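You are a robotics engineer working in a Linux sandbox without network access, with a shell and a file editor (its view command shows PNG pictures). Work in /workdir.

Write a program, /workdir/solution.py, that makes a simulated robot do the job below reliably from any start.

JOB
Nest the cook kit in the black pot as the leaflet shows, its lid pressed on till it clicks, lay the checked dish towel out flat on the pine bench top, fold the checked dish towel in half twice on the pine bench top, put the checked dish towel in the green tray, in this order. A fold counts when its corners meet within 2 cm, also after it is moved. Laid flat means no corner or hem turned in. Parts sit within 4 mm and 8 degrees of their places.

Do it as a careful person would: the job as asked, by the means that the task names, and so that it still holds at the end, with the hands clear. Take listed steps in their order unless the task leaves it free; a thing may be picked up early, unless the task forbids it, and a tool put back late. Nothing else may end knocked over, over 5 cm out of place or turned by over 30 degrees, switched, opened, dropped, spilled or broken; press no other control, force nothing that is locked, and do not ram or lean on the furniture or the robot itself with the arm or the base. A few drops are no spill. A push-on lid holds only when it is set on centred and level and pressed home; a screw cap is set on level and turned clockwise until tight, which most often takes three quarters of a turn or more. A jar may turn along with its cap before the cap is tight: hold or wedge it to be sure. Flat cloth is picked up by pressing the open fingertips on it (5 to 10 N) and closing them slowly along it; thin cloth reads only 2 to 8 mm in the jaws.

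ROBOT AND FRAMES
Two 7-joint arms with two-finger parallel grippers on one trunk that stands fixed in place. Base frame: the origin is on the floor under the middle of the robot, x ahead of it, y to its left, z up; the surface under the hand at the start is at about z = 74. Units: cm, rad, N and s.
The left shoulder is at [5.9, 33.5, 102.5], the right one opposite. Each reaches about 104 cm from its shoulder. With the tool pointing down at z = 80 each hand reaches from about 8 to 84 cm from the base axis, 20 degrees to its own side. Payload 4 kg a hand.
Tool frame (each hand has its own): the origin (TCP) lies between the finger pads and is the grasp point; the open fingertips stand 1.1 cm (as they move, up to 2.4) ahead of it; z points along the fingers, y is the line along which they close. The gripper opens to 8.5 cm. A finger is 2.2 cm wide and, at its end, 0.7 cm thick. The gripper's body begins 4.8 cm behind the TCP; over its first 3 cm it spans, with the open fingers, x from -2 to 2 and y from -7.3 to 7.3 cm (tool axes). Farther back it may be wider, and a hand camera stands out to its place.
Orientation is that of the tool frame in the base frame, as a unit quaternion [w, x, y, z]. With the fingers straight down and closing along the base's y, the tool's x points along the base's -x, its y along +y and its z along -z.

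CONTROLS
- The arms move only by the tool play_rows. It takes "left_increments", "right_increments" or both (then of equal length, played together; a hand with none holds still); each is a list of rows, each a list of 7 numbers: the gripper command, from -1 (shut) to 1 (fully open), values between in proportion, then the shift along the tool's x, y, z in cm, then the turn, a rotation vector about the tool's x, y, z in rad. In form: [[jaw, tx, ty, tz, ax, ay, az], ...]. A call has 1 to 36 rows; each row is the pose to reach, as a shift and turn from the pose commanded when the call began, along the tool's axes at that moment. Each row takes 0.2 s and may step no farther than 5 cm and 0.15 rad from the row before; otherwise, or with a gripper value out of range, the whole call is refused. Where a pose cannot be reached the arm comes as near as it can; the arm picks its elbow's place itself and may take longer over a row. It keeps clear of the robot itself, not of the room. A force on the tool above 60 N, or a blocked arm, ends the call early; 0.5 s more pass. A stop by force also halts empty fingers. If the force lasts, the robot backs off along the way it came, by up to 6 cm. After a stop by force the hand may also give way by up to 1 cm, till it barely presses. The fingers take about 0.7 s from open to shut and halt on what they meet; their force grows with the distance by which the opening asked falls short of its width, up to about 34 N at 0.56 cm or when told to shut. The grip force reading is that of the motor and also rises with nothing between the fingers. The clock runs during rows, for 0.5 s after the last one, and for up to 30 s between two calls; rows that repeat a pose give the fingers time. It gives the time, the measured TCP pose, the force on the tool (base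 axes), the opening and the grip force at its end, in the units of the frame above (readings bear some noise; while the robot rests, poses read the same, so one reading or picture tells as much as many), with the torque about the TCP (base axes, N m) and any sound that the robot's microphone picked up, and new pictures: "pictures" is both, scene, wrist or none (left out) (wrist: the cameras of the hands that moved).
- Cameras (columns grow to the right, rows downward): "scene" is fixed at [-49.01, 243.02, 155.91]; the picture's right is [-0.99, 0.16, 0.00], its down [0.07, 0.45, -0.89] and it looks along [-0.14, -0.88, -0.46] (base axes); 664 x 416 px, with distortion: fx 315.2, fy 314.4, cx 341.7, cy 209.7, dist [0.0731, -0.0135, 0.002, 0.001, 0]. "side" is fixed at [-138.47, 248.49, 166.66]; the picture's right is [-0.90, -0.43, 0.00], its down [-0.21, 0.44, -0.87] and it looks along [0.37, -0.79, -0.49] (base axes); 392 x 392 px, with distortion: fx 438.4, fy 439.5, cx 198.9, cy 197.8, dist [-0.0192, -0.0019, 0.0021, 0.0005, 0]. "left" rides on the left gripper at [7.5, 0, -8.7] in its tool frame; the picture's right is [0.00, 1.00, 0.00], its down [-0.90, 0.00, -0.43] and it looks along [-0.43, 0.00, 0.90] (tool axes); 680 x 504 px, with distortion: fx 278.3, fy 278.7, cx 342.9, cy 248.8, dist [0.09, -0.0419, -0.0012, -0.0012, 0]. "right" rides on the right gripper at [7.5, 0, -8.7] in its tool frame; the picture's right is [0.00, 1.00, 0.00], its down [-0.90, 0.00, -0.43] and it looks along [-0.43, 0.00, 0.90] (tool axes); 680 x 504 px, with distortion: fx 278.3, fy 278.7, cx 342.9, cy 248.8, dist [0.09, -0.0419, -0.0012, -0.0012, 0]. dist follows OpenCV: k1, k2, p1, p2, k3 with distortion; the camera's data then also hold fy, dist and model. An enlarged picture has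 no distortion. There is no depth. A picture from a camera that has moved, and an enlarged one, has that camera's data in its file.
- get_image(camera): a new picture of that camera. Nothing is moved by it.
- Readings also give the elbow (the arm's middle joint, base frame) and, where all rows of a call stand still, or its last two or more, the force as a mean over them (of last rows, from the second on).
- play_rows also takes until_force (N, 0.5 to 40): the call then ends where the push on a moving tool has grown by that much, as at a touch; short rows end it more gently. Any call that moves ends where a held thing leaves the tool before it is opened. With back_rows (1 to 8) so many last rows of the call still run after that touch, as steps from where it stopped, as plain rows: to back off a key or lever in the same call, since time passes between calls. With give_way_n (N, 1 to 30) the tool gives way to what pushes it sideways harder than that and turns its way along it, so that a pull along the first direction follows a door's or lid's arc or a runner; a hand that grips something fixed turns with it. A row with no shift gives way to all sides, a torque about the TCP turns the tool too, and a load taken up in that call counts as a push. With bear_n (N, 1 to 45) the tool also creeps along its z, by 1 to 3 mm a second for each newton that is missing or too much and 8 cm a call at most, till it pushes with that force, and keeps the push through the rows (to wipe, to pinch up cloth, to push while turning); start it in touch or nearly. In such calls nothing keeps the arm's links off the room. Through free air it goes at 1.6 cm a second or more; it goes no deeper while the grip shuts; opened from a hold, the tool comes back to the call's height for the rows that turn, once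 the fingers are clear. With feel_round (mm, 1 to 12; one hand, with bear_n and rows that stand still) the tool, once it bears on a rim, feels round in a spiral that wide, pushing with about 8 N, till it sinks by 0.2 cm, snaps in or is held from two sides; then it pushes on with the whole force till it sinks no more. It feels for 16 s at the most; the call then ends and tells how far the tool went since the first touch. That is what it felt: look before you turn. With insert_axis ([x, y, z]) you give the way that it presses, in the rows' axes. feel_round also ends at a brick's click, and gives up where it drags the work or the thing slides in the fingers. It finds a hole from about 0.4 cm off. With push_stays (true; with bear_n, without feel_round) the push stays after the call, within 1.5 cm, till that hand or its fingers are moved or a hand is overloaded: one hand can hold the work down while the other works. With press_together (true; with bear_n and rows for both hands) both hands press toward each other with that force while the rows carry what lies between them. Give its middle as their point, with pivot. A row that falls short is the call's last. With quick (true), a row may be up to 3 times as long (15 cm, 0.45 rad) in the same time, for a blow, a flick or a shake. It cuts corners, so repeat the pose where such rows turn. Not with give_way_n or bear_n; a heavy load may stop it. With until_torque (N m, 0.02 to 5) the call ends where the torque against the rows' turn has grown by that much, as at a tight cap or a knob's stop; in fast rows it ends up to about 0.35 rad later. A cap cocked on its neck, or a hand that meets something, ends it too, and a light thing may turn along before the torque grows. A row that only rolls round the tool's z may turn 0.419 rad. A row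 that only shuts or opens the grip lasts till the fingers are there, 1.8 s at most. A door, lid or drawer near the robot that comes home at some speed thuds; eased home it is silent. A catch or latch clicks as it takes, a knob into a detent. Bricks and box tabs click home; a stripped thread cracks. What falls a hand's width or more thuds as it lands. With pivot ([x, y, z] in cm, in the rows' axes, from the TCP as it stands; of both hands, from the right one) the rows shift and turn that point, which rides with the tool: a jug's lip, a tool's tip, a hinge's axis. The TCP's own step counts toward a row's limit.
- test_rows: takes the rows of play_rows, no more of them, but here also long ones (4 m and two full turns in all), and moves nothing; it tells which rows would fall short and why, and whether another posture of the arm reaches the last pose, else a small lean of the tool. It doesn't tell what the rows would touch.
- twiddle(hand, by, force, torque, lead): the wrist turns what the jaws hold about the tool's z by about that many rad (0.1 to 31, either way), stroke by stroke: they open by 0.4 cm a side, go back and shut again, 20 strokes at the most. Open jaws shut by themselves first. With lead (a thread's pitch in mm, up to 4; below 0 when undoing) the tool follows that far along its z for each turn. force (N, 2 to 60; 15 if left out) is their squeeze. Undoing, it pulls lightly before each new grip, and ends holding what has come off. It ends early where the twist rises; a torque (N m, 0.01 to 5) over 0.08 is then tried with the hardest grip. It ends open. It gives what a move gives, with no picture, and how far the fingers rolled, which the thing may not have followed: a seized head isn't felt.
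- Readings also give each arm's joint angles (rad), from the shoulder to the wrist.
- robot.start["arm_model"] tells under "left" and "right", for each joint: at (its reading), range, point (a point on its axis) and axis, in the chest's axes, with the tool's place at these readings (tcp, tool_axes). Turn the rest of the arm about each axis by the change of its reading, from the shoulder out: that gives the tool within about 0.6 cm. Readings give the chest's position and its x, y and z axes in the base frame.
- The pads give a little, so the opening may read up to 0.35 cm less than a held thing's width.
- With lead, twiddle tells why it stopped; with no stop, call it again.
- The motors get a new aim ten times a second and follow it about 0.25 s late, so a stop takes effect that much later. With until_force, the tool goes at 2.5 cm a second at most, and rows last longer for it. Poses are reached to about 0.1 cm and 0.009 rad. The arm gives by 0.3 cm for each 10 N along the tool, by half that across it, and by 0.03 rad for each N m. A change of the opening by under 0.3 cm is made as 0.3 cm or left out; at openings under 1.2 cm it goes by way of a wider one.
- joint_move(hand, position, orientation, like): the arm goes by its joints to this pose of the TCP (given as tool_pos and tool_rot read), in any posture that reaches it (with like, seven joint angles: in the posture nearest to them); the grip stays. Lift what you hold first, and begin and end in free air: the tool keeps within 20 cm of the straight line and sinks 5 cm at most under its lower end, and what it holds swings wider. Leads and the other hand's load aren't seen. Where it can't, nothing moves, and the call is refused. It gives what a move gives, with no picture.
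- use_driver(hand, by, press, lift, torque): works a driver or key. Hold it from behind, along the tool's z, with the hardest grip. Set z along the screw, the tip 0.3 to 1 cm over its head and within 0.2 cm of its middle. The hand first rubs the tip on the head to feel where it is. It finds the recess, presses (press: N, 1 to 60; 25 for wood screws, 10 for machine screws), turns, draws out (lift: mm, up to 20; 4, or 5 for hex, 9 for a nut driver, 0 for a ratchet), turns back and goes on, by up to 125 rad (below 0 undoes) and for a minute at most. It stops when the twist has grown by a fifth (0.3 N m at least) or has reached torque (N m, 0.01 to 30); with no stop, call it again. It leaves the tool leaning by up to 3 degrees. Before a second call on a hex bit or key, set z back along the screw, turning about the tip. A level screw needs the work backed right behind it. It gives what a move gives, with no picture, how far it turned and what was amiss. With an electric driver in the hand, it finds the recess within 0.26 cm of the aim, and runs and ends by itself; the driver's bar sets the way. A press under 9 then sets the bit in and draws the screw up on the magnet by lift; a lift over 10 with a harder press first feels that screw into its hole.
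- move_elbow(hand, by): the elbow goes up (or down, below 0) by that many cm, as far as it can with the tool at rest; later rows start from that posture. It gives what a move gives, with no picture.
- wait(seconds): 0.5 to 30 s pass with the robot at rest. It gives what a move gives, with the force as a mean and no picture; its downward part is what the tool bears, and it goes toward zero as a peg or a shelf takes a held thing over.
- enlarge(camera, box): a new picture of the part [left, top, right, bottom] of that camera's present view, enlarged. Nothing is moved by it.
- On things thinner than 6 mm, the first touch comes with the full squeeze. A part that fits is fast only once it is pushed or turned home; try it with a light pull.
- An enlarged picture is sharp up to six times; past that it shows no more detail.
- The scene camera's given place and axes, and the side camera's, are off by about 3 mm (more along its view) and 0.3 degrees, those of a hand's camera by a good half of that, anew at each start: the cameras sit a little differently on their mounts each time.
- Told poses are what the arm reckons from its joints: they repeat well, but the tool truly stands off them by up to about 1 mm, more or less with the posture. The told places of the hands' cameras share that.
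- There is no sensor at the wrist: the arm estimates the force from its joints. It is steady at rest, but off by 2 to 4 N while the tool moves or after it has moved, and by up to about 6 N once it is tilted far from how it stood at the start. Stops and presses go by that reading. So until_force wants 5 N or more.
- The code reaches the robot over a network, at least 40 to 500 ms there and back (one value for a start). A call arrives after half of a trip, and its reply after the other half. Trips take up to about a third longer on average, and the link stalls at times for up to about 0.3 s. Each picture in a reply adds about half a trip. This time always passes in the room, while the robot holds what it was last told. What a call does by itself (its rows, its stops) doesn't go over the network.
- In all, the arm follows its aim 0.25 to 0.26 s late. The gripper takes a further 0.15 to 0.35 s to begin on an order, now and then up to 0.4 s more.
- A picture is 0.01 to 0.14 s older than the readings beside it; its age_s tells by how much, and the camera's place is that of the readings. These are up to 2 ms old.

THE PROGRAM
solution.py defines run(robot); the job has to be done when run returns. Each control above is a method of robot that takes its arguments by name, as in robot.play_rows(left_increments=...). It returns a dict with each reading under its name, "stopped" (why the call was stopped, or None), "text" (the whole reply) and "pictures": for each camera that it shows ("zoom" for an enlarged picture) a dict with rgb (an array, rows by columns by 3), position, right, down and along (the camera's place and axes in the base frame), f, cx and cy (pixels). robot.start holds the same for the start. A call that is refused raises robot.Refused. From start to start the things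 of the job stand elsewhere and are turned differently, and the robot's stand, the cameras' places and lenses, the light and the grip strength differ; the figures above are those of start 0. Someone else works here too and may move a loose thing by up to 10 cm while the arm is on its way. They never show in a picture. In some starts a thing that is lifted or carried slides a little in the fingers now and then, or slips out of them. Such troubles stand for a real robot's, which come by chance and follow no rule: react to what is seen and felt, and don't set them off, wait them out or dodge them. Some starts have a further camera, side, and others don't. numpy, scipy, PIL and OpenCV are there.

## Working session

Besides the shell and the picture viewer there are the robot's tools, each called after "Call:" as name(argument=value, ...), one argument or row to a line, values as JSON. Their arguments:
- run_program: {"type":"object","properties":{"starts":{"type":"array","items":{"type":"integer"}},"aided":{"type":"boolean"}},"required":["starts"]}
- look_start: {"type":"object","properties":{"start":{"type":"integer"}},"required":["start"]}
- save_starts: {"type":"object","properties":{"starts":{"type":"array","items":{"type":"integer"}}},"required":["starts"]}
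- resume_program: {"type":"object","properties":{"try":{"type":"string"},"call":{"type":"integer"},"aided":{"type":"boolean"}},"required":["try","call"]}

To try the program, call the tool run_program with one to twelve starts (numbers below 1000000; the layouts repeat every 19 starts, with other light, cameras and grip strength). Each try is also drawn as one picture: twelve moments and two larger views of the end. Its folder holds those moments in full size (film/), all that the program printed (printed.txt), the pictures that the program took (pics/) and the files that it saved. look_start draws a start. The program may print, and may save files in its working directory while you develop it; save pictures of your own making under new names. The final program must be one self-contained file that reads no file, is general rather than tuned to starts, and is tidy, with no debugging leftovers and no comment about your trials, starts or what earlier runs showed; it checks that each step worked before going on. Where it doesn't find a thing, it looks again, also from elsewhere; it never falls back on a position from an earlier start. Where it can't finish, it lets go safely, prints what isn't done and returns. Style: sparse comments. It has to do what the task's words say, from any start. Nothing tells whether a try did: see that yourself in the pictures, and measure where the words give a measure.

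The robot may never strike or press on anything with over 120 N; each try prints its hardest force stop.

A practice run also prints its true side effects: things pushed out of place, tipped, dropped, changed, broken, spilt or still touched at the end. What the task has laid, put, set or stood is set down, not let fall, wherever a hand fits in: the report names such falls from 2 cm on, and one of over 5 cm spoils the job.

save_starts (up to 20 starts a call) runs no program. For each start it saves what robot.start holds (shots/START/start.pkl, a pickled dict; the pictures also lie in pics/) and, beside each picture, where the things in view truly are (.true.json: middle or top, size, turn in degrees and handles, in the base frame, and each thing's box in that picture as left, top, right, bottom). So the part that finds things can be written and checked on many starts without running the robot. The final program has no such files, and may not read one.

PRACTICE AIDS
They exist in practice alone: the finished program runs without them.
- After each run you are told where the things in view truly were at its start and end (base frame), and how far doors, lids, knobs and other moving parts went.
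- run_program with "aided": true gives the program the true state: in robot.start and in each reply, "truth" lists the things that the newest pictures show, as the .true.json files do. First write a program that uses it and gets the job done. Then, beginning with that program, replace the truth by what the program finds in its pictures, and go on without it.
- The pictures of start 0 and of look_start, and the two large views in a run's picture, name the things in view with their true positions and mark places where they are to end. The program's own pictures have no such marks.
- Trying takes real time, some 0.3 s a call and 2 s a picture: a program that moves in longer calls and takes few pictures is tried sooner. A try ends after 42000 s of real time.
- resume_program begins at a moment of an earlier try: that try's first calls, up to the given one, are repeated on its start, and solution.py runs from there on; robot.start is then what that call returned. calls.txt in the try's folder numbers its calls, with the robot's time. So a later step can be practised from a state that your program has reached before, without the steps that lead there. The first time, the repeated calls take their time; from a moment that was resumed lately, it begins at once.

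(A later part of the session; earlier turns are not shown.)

View /workdir/v/o.png

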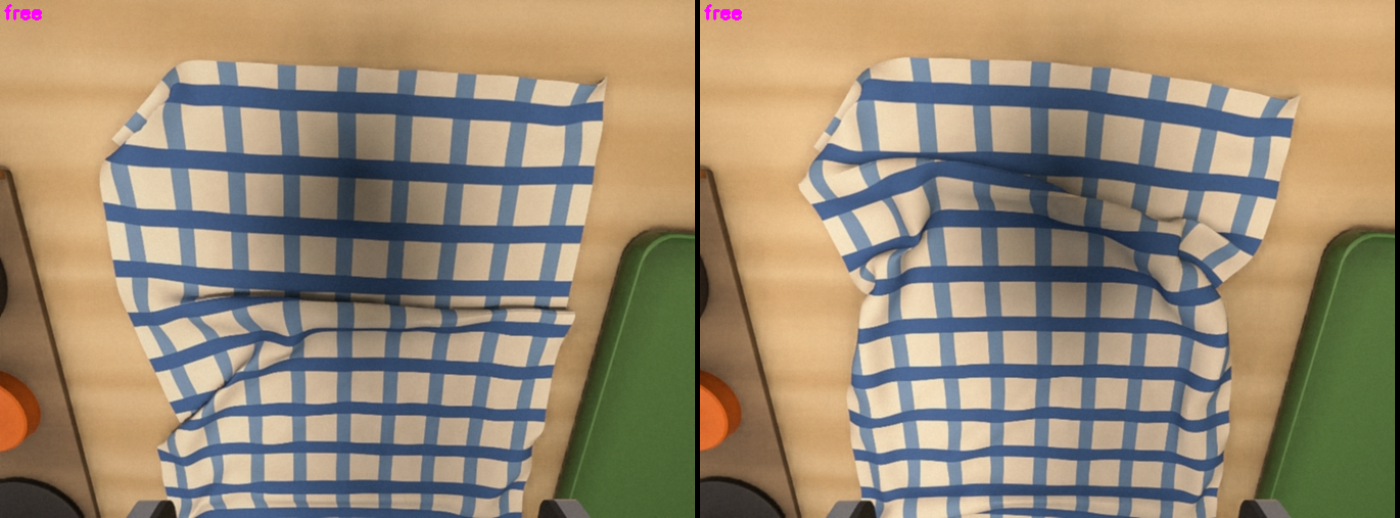

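```bash
cd /workdir && ls && wc -l src/*.py dev/*.py && cat mk.sh && cat src/a_core.py
```

```text
all_truth.txt
dev
mk.sh
pics
runs
shots
solution.py
src
start0
v
  277 src/a_core.py
  125 src/b_see.py
  352 src/c_kit.py
   75 src/e_hands.py
  241 dev/a_core_old.py
   32 dev/base0.py
   51 dev/dbg.py
   17 dev/keep.py
   13 dev/kitdata.py
   15 dev/mont.py
   32 dev/t.py
   10 dev/t_kit.py
    6 dev/truth.py
  159 dev/xlib.py
    7 dev/zooms.py
 1412 total
cd /workdir; cat src/*.py dev/dbg.py ${1:-dev/t.py} > solution.py; python3 -c "import ast;ast.parse(open('solution.py').read())"
"""Nest the cook kit, then flatten the dish towel, fold it twice and lay it in the tray."""
from collections import namedtuple

import cv2
import numpy as np
from scipy import ndimage, optimize
from scipy.spatial.transform import Rotation

BENCH = 74.0
HANDS = ('left', 'right')
SIDE = {'left': 1.0, 'right': -1.0}
SHOULDER = {hand: np.array([5.9, 33.5 * SIDE[hand], 102.5]) for hand in HANDS}
WRIST_LENGTH = 31.0
WRIST_RANGE = (25.4, 72.6)
CAMERA_OUT, CAMERA_BACK = 7.5, 8.7
OPEN = 8.5
DOWN = np.diag([-1.0, 1.0, -1.0])


class Failed(Exception):
    """A step cannot be finished."""


# ---------------------------------------------------------------- geometry

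def vec(*values):
    return np.array(values, float)


def at(xy, z):
    return vec(xy[0], xy[1], z)


def norm(v):
    return float(np.linalg.norm(v))


def unit(v):
    return np.asarray(v, float) / max(norm(v), 1e-9)


def heading(angle):
    return vec(np.cos(angle), np.sin(angle))


def angle_of(v):
    return float(np.arctan2(v[1], v[0]))


def across(v):
    return vec(-v[1], v[0])


def wrap(angle, near=0.0, period=2 * np.pi):
    return near + (angle - near + period / 2) % period - period / 2


def tip_ahead(gap):
    """How far the fingertips stand ahead of the TCP at this opening."""
    return np.sqrt(5.75 ** 2 - (gap / 2 - 0.57) ** 2) - 3.32


class Pose(namedtuple('Pose', 'p yaw gap lean', defaults=[(0.0, 0.0)])):
    """TCP place, turn about the vertical, opening, and the way the fingers lean (rad).

    At yaw 0 the fingers close along y and the camera stands out toward -x.
    """

    @property
    def matrix(self):
        tilt = Rotation.from_rotvec([self.lean[1], -self.lean[0], 0.0])
        return (tilt * Rotation.from_euler('z', self.yaw)).as_matrix() @ DOWN

    def but(self, **changes):
        return self._replace(**changes)

    def shifted(self, x=0.0, y=0.0, z=0.0):
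        return self.but(p=self.p + vec(x, y, z))

    def blend(self, other, t):
        return Pose(self.p + (other.p - self.p) * t, self.yaw + (other.yaw - self.yaw) * t, other.gap,
                    np.add(self.lean, np.subtract(other.lean, self.lean) * t))


def easy_yaw(hand, xy):
    """The yaw in the middle of the wrist's range: the camera points away from the shoulder."""
    return angle_of(np.subtract(xy[:2], SHOULDER[hand][:2])) + np.pi * SIDE[hand]


def unwound(hand, pose):
    return pose.but(yaw=wrap(pose.yaw, easy_yaw(hand, pose.p)))


def twist(hand, xy, yaw):
    return abs(wrap(yaw - easy_yaw(hand, xy)))


def wrist_distance(hand, pose):
    return norm(pose.p - pose.matrix[:, 2] * WRIST_LENGTH - SHOULDER[hand])


def within_reach(hand, pose, limit=0.9):
    """The pose with the least further lean that the arm can reach."""
    outward = unit((pose.p - SHOULDER[hand])[:2])
    way = outward if wrist_distance(hand, pose) > WRIST_RANGE[1] else -outward
    for lean in np.arange(0.0, limit, 0.02):
        leaned = pose.but(lean=np.add(pose.lean, way * lean))
        if WRIST_RANGE[0] <= wrist_distance(hand, leaned) <= WRIST_RANGE[1]:
            break
    return leaned


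def camera_pose(hand, xy, height, yaw, gap=OPEN):
    """The pose that puts the hand's camera at this place, looking down."""
    pose = Pose(at(xy, height), yaw, gap)
    for _ in range(3):
        pose = pose.but(p=at(xy, height) - pose.matrix @ vec(CAMERA_OUT, 0.0, -CAMERA_BACK))
        pose = within_reach(hand, pose.but(lean=(0.0, 0.0)))
    return pose


# ---------------------------------------------------------------- pictures

class View:
    """A picture with its camera."""

    def __init__(self, picture, correction=(0.0, 0.0, 0.0)):
        self.rgb = np.asarray(picture['rgb'], np.float32)
        self.origin = np.asarray(picture['position'], float) + correction
        self.axes = np.array([picture['right'], picture['down'], picture['along']], float)
        self.focal = vec(picture['f'], picture.get('fy', picture['f']))
        self.centre = vec(picture['cx'], picture['cy'])
        self.dist = np.asarray(picture.get('dist', np.zeros(5)), float)

    def project(self, points):
        local = (np.asarray(points, float) - self.origin) @ self.axes.T
        depth = np.maximum(local[..., 2], 1e-3)
        x, y = local[..., 0] / depth, local[..., 1] / depth
        r2 = x * x + y * y
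        k1, k2, p1, p2, k3 = self.dist
        radial = 1 + r2 * (k1 + r2 * (k2 + r2 * k3))
        u = x * radial + 2 * p1 * x * y + p2 * (r2 + 2 * x * x)
        v = y * radial + p1 * (r2 + 2 * y * y) + 2 * p2 * x * y
        pixels = np.stack([u, v], -1) * self.focal + self.centre
        pixels[r2 > 2.2] = -1e4
        return pixels

    def sample(self, points):
        """Colours at a 2-D array of points, and which of them the picture holds."""
        pixels = self.project(points).astype(np.float32)
        height, width = self.rgb.shape[:2]
        seen = (pixels >= 1).all(-1) & (pixels[..., 0] < width - 2) & (pixels[..., 1] < height - 2)
        colours = cv2.remap(self.rgb, pixels[..., 0], pixels[..., 1], cv2.INTER_LINEAR,
                            borderMode=cv2.BORDER_REPLICATE)
        return colours, seen

    def past_fingers(self, points):
        """Which of the points lie in the part of the picture that the fingers leave free."""
        return self.project(points)[..., 1] < self.centre[1] + 0.13 * self.focal[1]


# ---------------------------------------------------------------- the arms

class Arms:
    def __init__(self, robot):
        self.robot = robot
        self.last = robot.start
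        self.gap = {hand: OPEN for hand in HANDS}
        self.mount = {hand: np.zeros(3) for hand in HANDS}
        self.sounds = []

    def note(self, reply):
        self.last = reply
        self.sounds += [line for line in reply['text'].splitlines() if line.startswith('heard')]
        return reply['stopped']

    def matrix(self, hand):
        w, x, y, z = self.last[hand + '_tool_rot']
        return Rotation.from_quat([x, y, z, w]).as_matrix()

    def pose(self, hand):
        matrix = self.matrix(hand)
        lean = unit(matrix[:2, 2]) * np.arccos(np.clip(-matrix[2, 2], -1, 1))
        upright = Rotation.from_rotvec([-lean[1], lean[0], 0.0]).as_matrix() @ matrix
        yaw = np.arctan2(-upright[0, 1], upright[1, 1])
        return unwound(hand, Pose(vec(*self.last[hand + '_tool_pos']), yaw, self.gap[hand], lean))

    def width(self, hand):
        return self.last[hand + '_finger_gap']

    def squeeze(self, hand):
        return self.last[hand + '_grip_force']

    def force(self, hand):
        return vec(*self.last[hand + '_force'])

    def rows(self, hand, poses):
        p, matrix = self.pose(hand).p, self.matrix(hand)
        return [[float(np.clip(2 * pose.gap / OPEN - 1, -1, 1)), *map(float, matrix.T @ (pose.p - p)),
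                 *map(float, Rotation.from_matrix(matrix.T @ pose.matrix).as_rotvec())] for pose in poses]

    def paths(self, legs, step, turn_step=0.13):
        """Rows along straight legs, each a {hand: pose}."""
        here = {hand: self.pose(hand) for hand in legs[0]}
        paths = {hand: [] for hand in here}
        for leg in legs:
            leg = {hand: unwound(hand, goal) for hand, goal in leg.items()}
            count = 1
            for hand, goal in leg.items():
                turn = abs(goal.yaw - here[hand].yaw) + norm(np.subtract(goal.lean, here[hand].lean))
                count = max(count, int(np.ceil(max(norm(goal.p - here[hand].p) / step, turn / turn_step))))
            for hand, goal in leg.items():
                paths[hand] += [here[hand].blend(goal, (i + 1) / count) for i in range(count)]
                here[hand] = goal
        return paths

    def play(self, paths, **options):
        """Run equally long lists of poses; returns why they were stopped, or None."""
        while any(paths.values()):
            paths = self.paths([{hand: path[i] for hand, path in paths.items()}
                                for i in range(len(next(iter(paths.values()))))], 4.9, 0.148)
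            part = {hand: path[:21] for hand, path in paths.items()}
            paths = {hand: path[21:] for hand, path in paths.items()}
            stopped = self.note(self.robot.play_rows(
                **{hand + '_increments': self.rows(hand, path) for hand, path in part.items()}, **options))
            self.gap.update({hand: path[-1].gap for hand, path in part.items()})
            if stopped:
                return stopped
            if 'out of reach' in self.last['text'] and any(
                    norm(self.pose(hand).p - path[-1].p) > 1.5 for hand, path in part.items()):
                return 'out of reach'
        return None

    def both(self, *legs, step=4.0, **options):
        return self.play(self.paths(legs, step), **options)

    def move(self, hand, *poses, step=4.0, **options):
        return self.both(*[{hand: pose} for pose in poses], step=step, **options)

    def jaws(self, hands, gaps, **options):
        rows = [[float(np.clip(2 * gap / OPEN - 1, -1, 1))] + [0.0] * 6 for gap in gaps]
        self.gap.update({hand: gaps[-1] for hand in hands})
        return self.note(self.robot.play_rows(**{hand + '_increments': rows for hand in hands}, **options))

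    def travel(self, hand, goal, height, **options):
        """Up to the height, across, and down to the goal."""
        here = self.pose(hand)
        poses = [within_reach(hand, goal.but(p=at(goal.p, max(height, goal.p[2]))))]
        if here.p[2] < height - 0.5:
            poses.insert(0, within_reach(hand, here.but(p=at(here.p, height))))
        if goal.p[2] < height - 0.01:
            poses.append(within_reach(hand, goal))
        return self.move(hand, *poses, **options)

    def settle(self, hand, goal):
        """Take out what a move left over."""
        if norm(goal.p - self.pose(hand).p) > 0.07:
            self.move(hand, goal)

    def pause(self, seconds):
        self.note(self.robot.wait(seconds=seconds))

    def square_up(self, hand, pose):
        """Go to a pose in free air by the joints, with the elbow up and the wrist unwound."""
        pose = unwound(hand, pose)
        easy = easy_yaw(hand, pose.p)
        like = [-SIDE[hand] * wrap(easy - np.pi), 0.4, 0.0, 1.5, 0.0, 1.3, SIDE[hand] * (easy - pose.yaw)]
        x, y, z, w = map(float, Rotation.from_matrix(pose.matrix).as_quat())
        self.note(self.robot.joint_move(hand=hand, position=pose.p.tolist(), orientation=[w, x, y, z],
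                                        like=[float(angle) for angle in like]))

    def look(self, hand, box=None):
        if box is None:
            picture = self.robot.get_image(camera=hand)['pictures'][hand]
        else:
            picture = self.robot.enlarge(camera=hand, box=[int(v) for v in box])['pictures']['zoom']
        return View(picture, self.matrix(hand) @ self.mount[hand])
```

```bash
cd /workdir && cat src/b_see.py src/e_hands.py dev/dbg.py dev/keep.py dev/t.py dev/zooms.py
```

```text
class Grid:
    """A square-celled map of a level patch; rows run along x, columns along y."""

    def __init__(self, low, high, cell):
        self.low, self.cell = np.asarray(low, float), cell
        self.shape = tuple(np.ceil((np.asarray(high) - self.low) / cell).astype(int))
        self.xy = self.place(np.moveaxis(np.indices(self.shape), 0, -1))

    def place(self, index):
        return self.low + np.asarray(index) * self.cell

    def index(self, xy):
        return (np.asarray(xy)[..., :2] - self.low) / self.cell

    def points(self, z):
        return np.dstack([self.xy, np.full(self.shape, z)])

    def read(self, layer, xy):
        index = np.moveaxis(self.index(xy), -1, 0)
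        flat = ndimage.map_coordinates(layer.astype(np.float32), index.reshape(2, -1), order=1)
        return flat.reshape(index.shape[1:])

    def peak(self, layer):
        return self.place(np.unravel_index(layer.argmax(), self.shape)), float(layer.max())

    def distance(self, xy):
        return np.linalg.norm(self.xy - xy, axis=-1)

    def disc(self, outer, inner=-1.0):
        """Offsets of a kernel's cells, and weights that average over a ring."""
        reach = int(np.ceil(outer / self.cell)) + 1
        offsets = np.moveaxis(np.mgrid[-reach:reach + 1, -reach:reach + 1], 0, -1) * self.cell
        radius = np.linalg.norm(offsets, axis=-1)
        weight = np.clip(np.minimum(outer - radius, radius - inner) / self.cell + 0.5, 0, 1)
        return offsets, (weight / weight.sum()).astype(np.float32)

    def ring_mean(self, layer, outer, inner=-1.0):
        return correlate(layer, self.disc(outer, inner)[1])


def correlate(layer, kernel):
    return cv2.filter2D(layer.astype(np.float32), -1, kernel.astype(np.float32), borderType=cv2.BORDER_CONSTANT)


def blur(layer, sigma):
    return cv2.GaussianBlur(layer.astype(np.float32), (0, 0), sigma)


def ramp(value, low, high):
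    return np.clip((value - low) / (high - low), 0, 1)


def log_colour(colours):
    return np.log(colours + 14.0)


LIGHT, RED, BLUE = range(3)


def tints(colours, reference):
    """Lightness, redness and blueness against a reference colour."""
    change = log_colour(colours) - reference
    return np.stack([change.mean(-1), change[..., 0] - change[..., 1], change[..., 2] - change[..., 1]], -1)


def pine_colour(view):
    """The colour of the bench top in this picture: the brighter, warmer part of what lies level with it."""
    points = Grid((25, -80), (80, 55), 1.0).points(BENCH)
    colours, seen = view.sample(points)
    colours = log_colour(colours[seen & view.past_fingers(points)])
    warmth = colours[:, 0] - colours[:, 2]
    colours = colours[warmth >= np.percentile(warmth, 30)]
    lightness = colours.mean(1)
    return np.median(colours[lightness >= np.median(lightness)], axis=0)


def edge_field(colours, seen, soft=0.035):
    """Edge direction as a doubled angle, of length near 1 on a clear edge."""
    smooth = blur(log_colour(colours), 0.8)
    dx, dy = np.gradient(smooth, axis=(0, 1))
    xx, yy, xy = (blur((a * b).mean(-1), 0.8) for a, b in ((dx, dx), (dy, dy), (dx, dy)))
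    scale = seen / (xx + yy + soft ** 2)
    return (xx - yy) * scale, 2 * xy * scale


def circle_evidence(grid, colours, seen, radius):
    """For each cell, how much of a circle round it lies on edges that run along it."""
    cosine, sine = edge_field(colours, seen)
    offsets, weight = grid.disc(radius + 0.1, radius - 0.1)
    angle = 2 * np.arctan2(offsets[..., 1], offsets[..., 0])
    return correlate(cosine, weight * np.cos(angle)) + correlate(sine, weight * np.sin(angle))


Circle = namedtuple('Circle', 'centre radius support')


def fit_circle(view, centre, z, radius, reach=0.5, spread=0.0, bright=False):
    """The level circle that best fits the edges (or bright lines) near a guess; support is 0 to 1."""
    spokes = heading(np.linspace(0, 2 * np.pi, 120, endpoint=False)).T
    cell = 0.02
    for span in (reach, 0.12):
        margin = 1.5 * span + spread + 0.4
        radii = np.arange(radius - margin, radius + margin, cell)
        ring = centre + spokes[:, None] * radii[None, :, None]
        colours, seen = view.sample(np.dstack([ring, np.full(ring.shape[:2], z)]))
        smooth = ndimage.gaussian_filter(log_colour(colours), (0.7, 0.05 / cell, 0), mode=('wrap', 'nearest', 'nearest'))
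        if bright:
            light = smooth.mean(-1)
            strength = np.maximum(light - ndimage.grey_opening(light, (1, int(0.4 / cell))), 0) * 6 * seen
        else:
            strength = np.sqrt((np.gradient(smooth, cell, axis=1) ** 2).mean(-1)) * seen
        strength /= strength + 1.2
        steps = np.linspace(-span, span, 25)
        shifts = np.stack(np.meshgrid(steps, steps), -1).reshape(-1, 2)
        best = Circle(centre, radius, -1.0)
        for size in radius + np.arange(-spread, spread + 1e-6, 0.01):
            where = (size + shifts @ spokes.T - radii[0]) / cell
            rays = np.broadcast_to(np.arange(len(spokes)), where.shape)
            scores = ndimage.map_coordinates(strength, [rays, where], order=1).mean(1)
            if scores.max() > best.support:
                best = Circle(centre + shifts[scores.argmax()], size, float(scores.max()))
        centre = best.centre
    return best


# ---------------------------------------------------------------- handling cloth

PRESS = 7.0

# Two pinches on a level line: its middle, its direction from the right hand to the left, its length,
# and how far the fingers lean back toward the cloth that trails behind it.
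Line = namedtuple('Line', 'middle angle span tilt', defaults=[0.0])


def tip_pose(hand, tip, yaw, gap, lean=(0.0, 0.0)):
    """The pose that has the fingertips at this place, leaning further if it must to reach."""
    pose = Pose(tip, yaw, gap, lean)
    for _ in range(2):
        pose = within_reach(hand, pose.but(p=tip - pose.matrix[:, 2] * tip_ahead(gap), lean=lean))
    return pose.but(p=tip - pose.matrix[:, 2] * tip_ahead(gap))


def pinch_pose(hand, tip, yaw, gap):
    """Like tip_pose, but both fingertips stay level; None if that is out of reach."""
    for lean in sorted(np.arange(-0.6, 0.61, 0.04), key=abs):
        pose = Pose(tip, yaw, gap, lean * heading(yaw))
        pose = pose.but(p=tip + vec(0, 0, 1.1 * abs(np.sin(lean))) - pose.matrix[:, 2] * tip_ahead(gap))
        if WRIST_RANGE[0] <= wrist_distance(hand, pose) <= WRIST_RANGE[1]:
            return pose
    return None


class Fingers:
    """Pinches, carries and lays cloth."""

    def __init__(self, arms):
        self.arms = arms

    def tip(self, hand):
        pose = self.arms.pose(hand)
        return pose.p + pose.matrix[:, 2] * tip_ahead(self.arms.width(hand))

    def holding(self, hand):
        return self.arms.width(hand) > 0.06

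    def pinch(self, poses, press=PRESS):
        """From above the poses: press the open fingertips on the cloth and close them along it."""
        arms, hands = self.arms, list(poses)
        opening = max(pose.gap for pose in poses.values())
        arms.both({hand: within_reach(hand, pose.shifted(z=6)) for hand, pose in poses.items()},
                  {hand: pose.shifted(z=0.3) for hand, pose in poses.items()}, step=2.5)
        arms.jaws(hands, [opening] * 7, bear_n=press)
        arms.jaws(hands, [*np.linspace(opening, 0, 9)[1:], 0.0, 0.0], bear_n=press)
        arms.both({hand: arms.pose(hand).shifted(z=0.4) for hand in hands})
        arms.jaws(hands, [0.0] * 2)
        log('  pinched', [(arms.width(hand), arms.squeeze(hand)) for hand in hands])
        return all(self.holding(hand) for hand in hands)

    def line(self):
        left, right = self.tip('left'), self.tip('right')
        return Line((left + right) / 2, wrap(angle_of(left - right), np.pi / 2), norm((left - right)[:2]))

    def carry(self, *lines, start=None, step=3.0):
        """Move both pinches through these lines; the hands turn with the line."""
        here = start or self.line()
        turn = {hand: self.arms.pose(hand).yaw - here.angle for hand in HANDS}
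        paths = {hand: [] for hand in HANDS}
        for goal in lines:
            swing = abs(goal.angle - here.angle)
            length = norm(goal.middle - here.middle) + (swing * here.span + abs(goal.span - here.span)) / 2
            count = int(np.ceil(max(length / step, (swing + abs(goal.tilt - here.tilt)) / 0.09, 1)))
            for t in np.arange(1, count + 1) / count:
                middle, angle, span, tilt = (a + (b - a) * t for a, b in zip(here, goal))
                for hand in HANDS:
                    tip = middle + at(heading(angle), 0) * SIDE[hand] * span / 2
                    paths[hand].append(tip_pose(hand, tip, angle + turn[hand], 0.0, tilt * across(heading(angle))))
            here = goal
        return self.arms.play(paths)

# ================================================================ development hooks
import pickle, traceback, os, time as _time
KEEP, TRUTH, TAG = [], {}, ['']

class Spy:
    def __init__(s, robot):
        s._r = robot; s.Refused = robot.Refused; s.start = robot.start; s.now = dict(robot.start); s._note(robot.start); s.n = 0
    def _note(s, r):
        for t in r.get('truth') or []: TRUTH[t['name']] = t
        if 'left_tool_pos' in r: s.now = {k: v for k, v in r.items() if k not in ('pictures', 'truth', 'arm_model')}
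        if r.get('pictures'):
            pics = {k: dict(p, rgb=cv2.imencode('.png', np.ascontiguousarray(p['rgb']))[1]) for k, p in r['pictures'].items() if k not in ('scene', 'side')}
            KEEP.append({'pictures': pics, 'truth': r.get('truth'), 'last': s.now, 'tag': TAG[0]})
        for x in (r.get('text') or '').split('\n'):
            if 'out of reach' in x or 'heard' in x or ('stopped' in x and 'force on the tool changed' not in x): log('   !!', x[:170])
        return r
    def __getattr__(s, name):
        f = getattr(s._r, name)
        def call(**kw):
            s.n += name != 'test_rows'
            return s._note(f(**kw)) if name != 'test_rows' else f(**kw)
        return call

SPY, LOG = [None], []
def log(*a):
    s = SPY[0]
    def f(v):
        if isinstance(v, (np.ndarray, list, tuple)):
            try: return str(np.round(np.array(v, float), 2).tolist())
            except Exception: return str(v)
        return f'{v:.2f}' if isinstance(v, (float, np.floating)) else str(v)
    LOG.append((f"[{s.n} {s.now.get('time', 0):.0f}s p{len(KEEP) - 1}] " if s else '') + ' '.join(f(v) for v in a))

def spied(body):
    def run(robot):
        SPY[0] = Spy.__new__(Spy); SPY[0].n = 0; SPY[0].now = {}; SPY[0].__init__(robot)
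        try:
            body(SPY[0])
        except Exception:
            log(traceback.format_exc()); print(traceback.format_exc().strip().split('\n')[-1][-200:])
        finally:
            pickle.dump(KEEP, open('keep.pkl', 'wb')); open('log.txt', 'w').write('\n'.join(LOG) + '\n')
    return run

TRUE_NAME = {'pot': 'black billy pot', 'windscreen ring': 'windscreen ring', 'brass dish': 'brass dish', 'can stove': 'purple can stove', 'flame cover': 'orange flame cover', 'fuel measure': 'white fuel measure', 'lid': 'billy lid'}
def T(part): return np.array(TRUTH.get(TRUE_NAME[part.name], {}).get('centre', [np.nan] * 3)[:2])
def TZ(part): return TRUTH.get(TRUE_NAME[part.name], {}).get('centre', [np.nan] * 3)[2] - part.height / 2
def towel(tag=''):
    t = TRUTH['checked dish towel']; C = np.array(t['own_corners'])
    log(tag, 'towel', t['own_corners'], t['lies_open'], 'top', t['top_z'], 'sides', [norm(C[i] - C[i - 1]) for i in range(4)]); return C
import pickle, cv2, numpy as np, sys
sys.path.insert(0, '/workdir/dev')
from mont import mont
def load(run):
    K = pickle.load(open(f'/workdir/runs/{run}/keep.pkl', 'rb'))
    return K
def pic(e, cam=None):
    p = e['pictures'][cam or next(iter(e['pictures']))]
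    return dict(p, rgb=cv2.imdecode(p['rgb'], 1)) if p['rgb'].ndim < 3 else p
def tr(e):
    return {t['name']: t for t in e['truth'] or []}
def bgr(p, text=None):
    im = np.ascontiguousarray(np.clip(p['rgb'] if isinstance(p, dict) else p, 0, 255).astype(np.uint8)[..., ::-1])
    if text: cv2.putText(im, text, (4, 18), 0, 0.6, (255, 0, 255), 2)
    return im
def show(ims, cols=4, w=480):
    mont(ims, '/workdir/v/o.png', cols, w)

def body(robot):
    a = Arms(robot); a.pause(0.5); f = Fingers(a)
    def look(tag):
        a.both({'left': Pose(vec(45, 20, 108), np.pi, 4.5), 'right': camera_pose('right', (58, -22), 114, np.pi)})
        TAG[0] = tag; a.look('right'); return towel(tag)
    a.square_up('left', Pose(vec(45, 20, 108), np.pi, 4.5)); a.square_up('right', camera_pose('right', (58, -22), 114, np.pi))
    C = look('before')
    for trial in range(2):
        near = sorted(range(4), key=lambda i: C[i][0])[:2]; near.sort(key=lambda i: -C[i][1])
        poses = {}
        for h, i in zip(HANDS, near):
            b = unit(unit(C[i - 1] - C[i]) + unit(C[(i + 1) % 4] - C[i]))[:2]
            poses[h] = pinch_pose(h, at(C[i][:2] + 3.2 * b, BENCH + 0.2), wrap(angle_of(b), easy_yaw(h, C[i]), np.pi), 4.5)
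        a.both({h: within_reach(h, p.shifted(z=14)) for h, p in poses.items()})
        f.pinch(poses)
        L = f.line(); log(L.middle, L.angle, L.span)
        span = L.span - 0.5
        hang = Line(vec(68, -21, 118), np.pi / 2, span, -0.4)
        log(f.carry(Line(vec(40, -21, 105), np.pi / 2, span), hang)); a.pause(1.5); a.look('right'); towel('hang')
        tilt = (0.0, -0.4)[trial]
        log(f.carry(Line(vec(34, -21, 78), np.pi / 2, span, tilt), Line(vec(30, -21, 75), np.pi / 2, span + 0.6, tilt), step=2))
        a.look('right'); towel('laid'); log([a.width(h) for h in HANDS])
        if trial == 0:
            a.jaws(HANDS, [0.0] * 6, bear_n=3); a.jaws(HANDS, list(np.linspace(0, 5.5, 8)), bear_n=3)
        else:
            a.jaws(HANDS, [3.0] * 2)
        a.both({h: a.pose(h).shifted(x=-2, z=8) for h in HANDS}, step=2)
        C = look('free')
        a.look('right', (150, 0, 530, 300))

run = spied(body)
import sys,os; sys.path.insert(0,'/workdir/dev')
from keep import *
R=sorted(os.listdir('/workdir/runs'))[-1]
print(''.join(l[:int(sys.argv[1]) if len(sys.argv)>1 else 200].rstrip()+'\n' for l in open(f'/workdir/runs/{R}/log.txt')))
ims=[bgr(pic(e),e['tag']) for e in load(R) if 'zoom' in e['pictures']]
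if ims: show(ims,min(len(ims),4),min(700,1800//min(len(ims),4)))
else: cv2.imwrite('/workdir/v/o.png',np.zeros((20,20,3),np.uint8))
```

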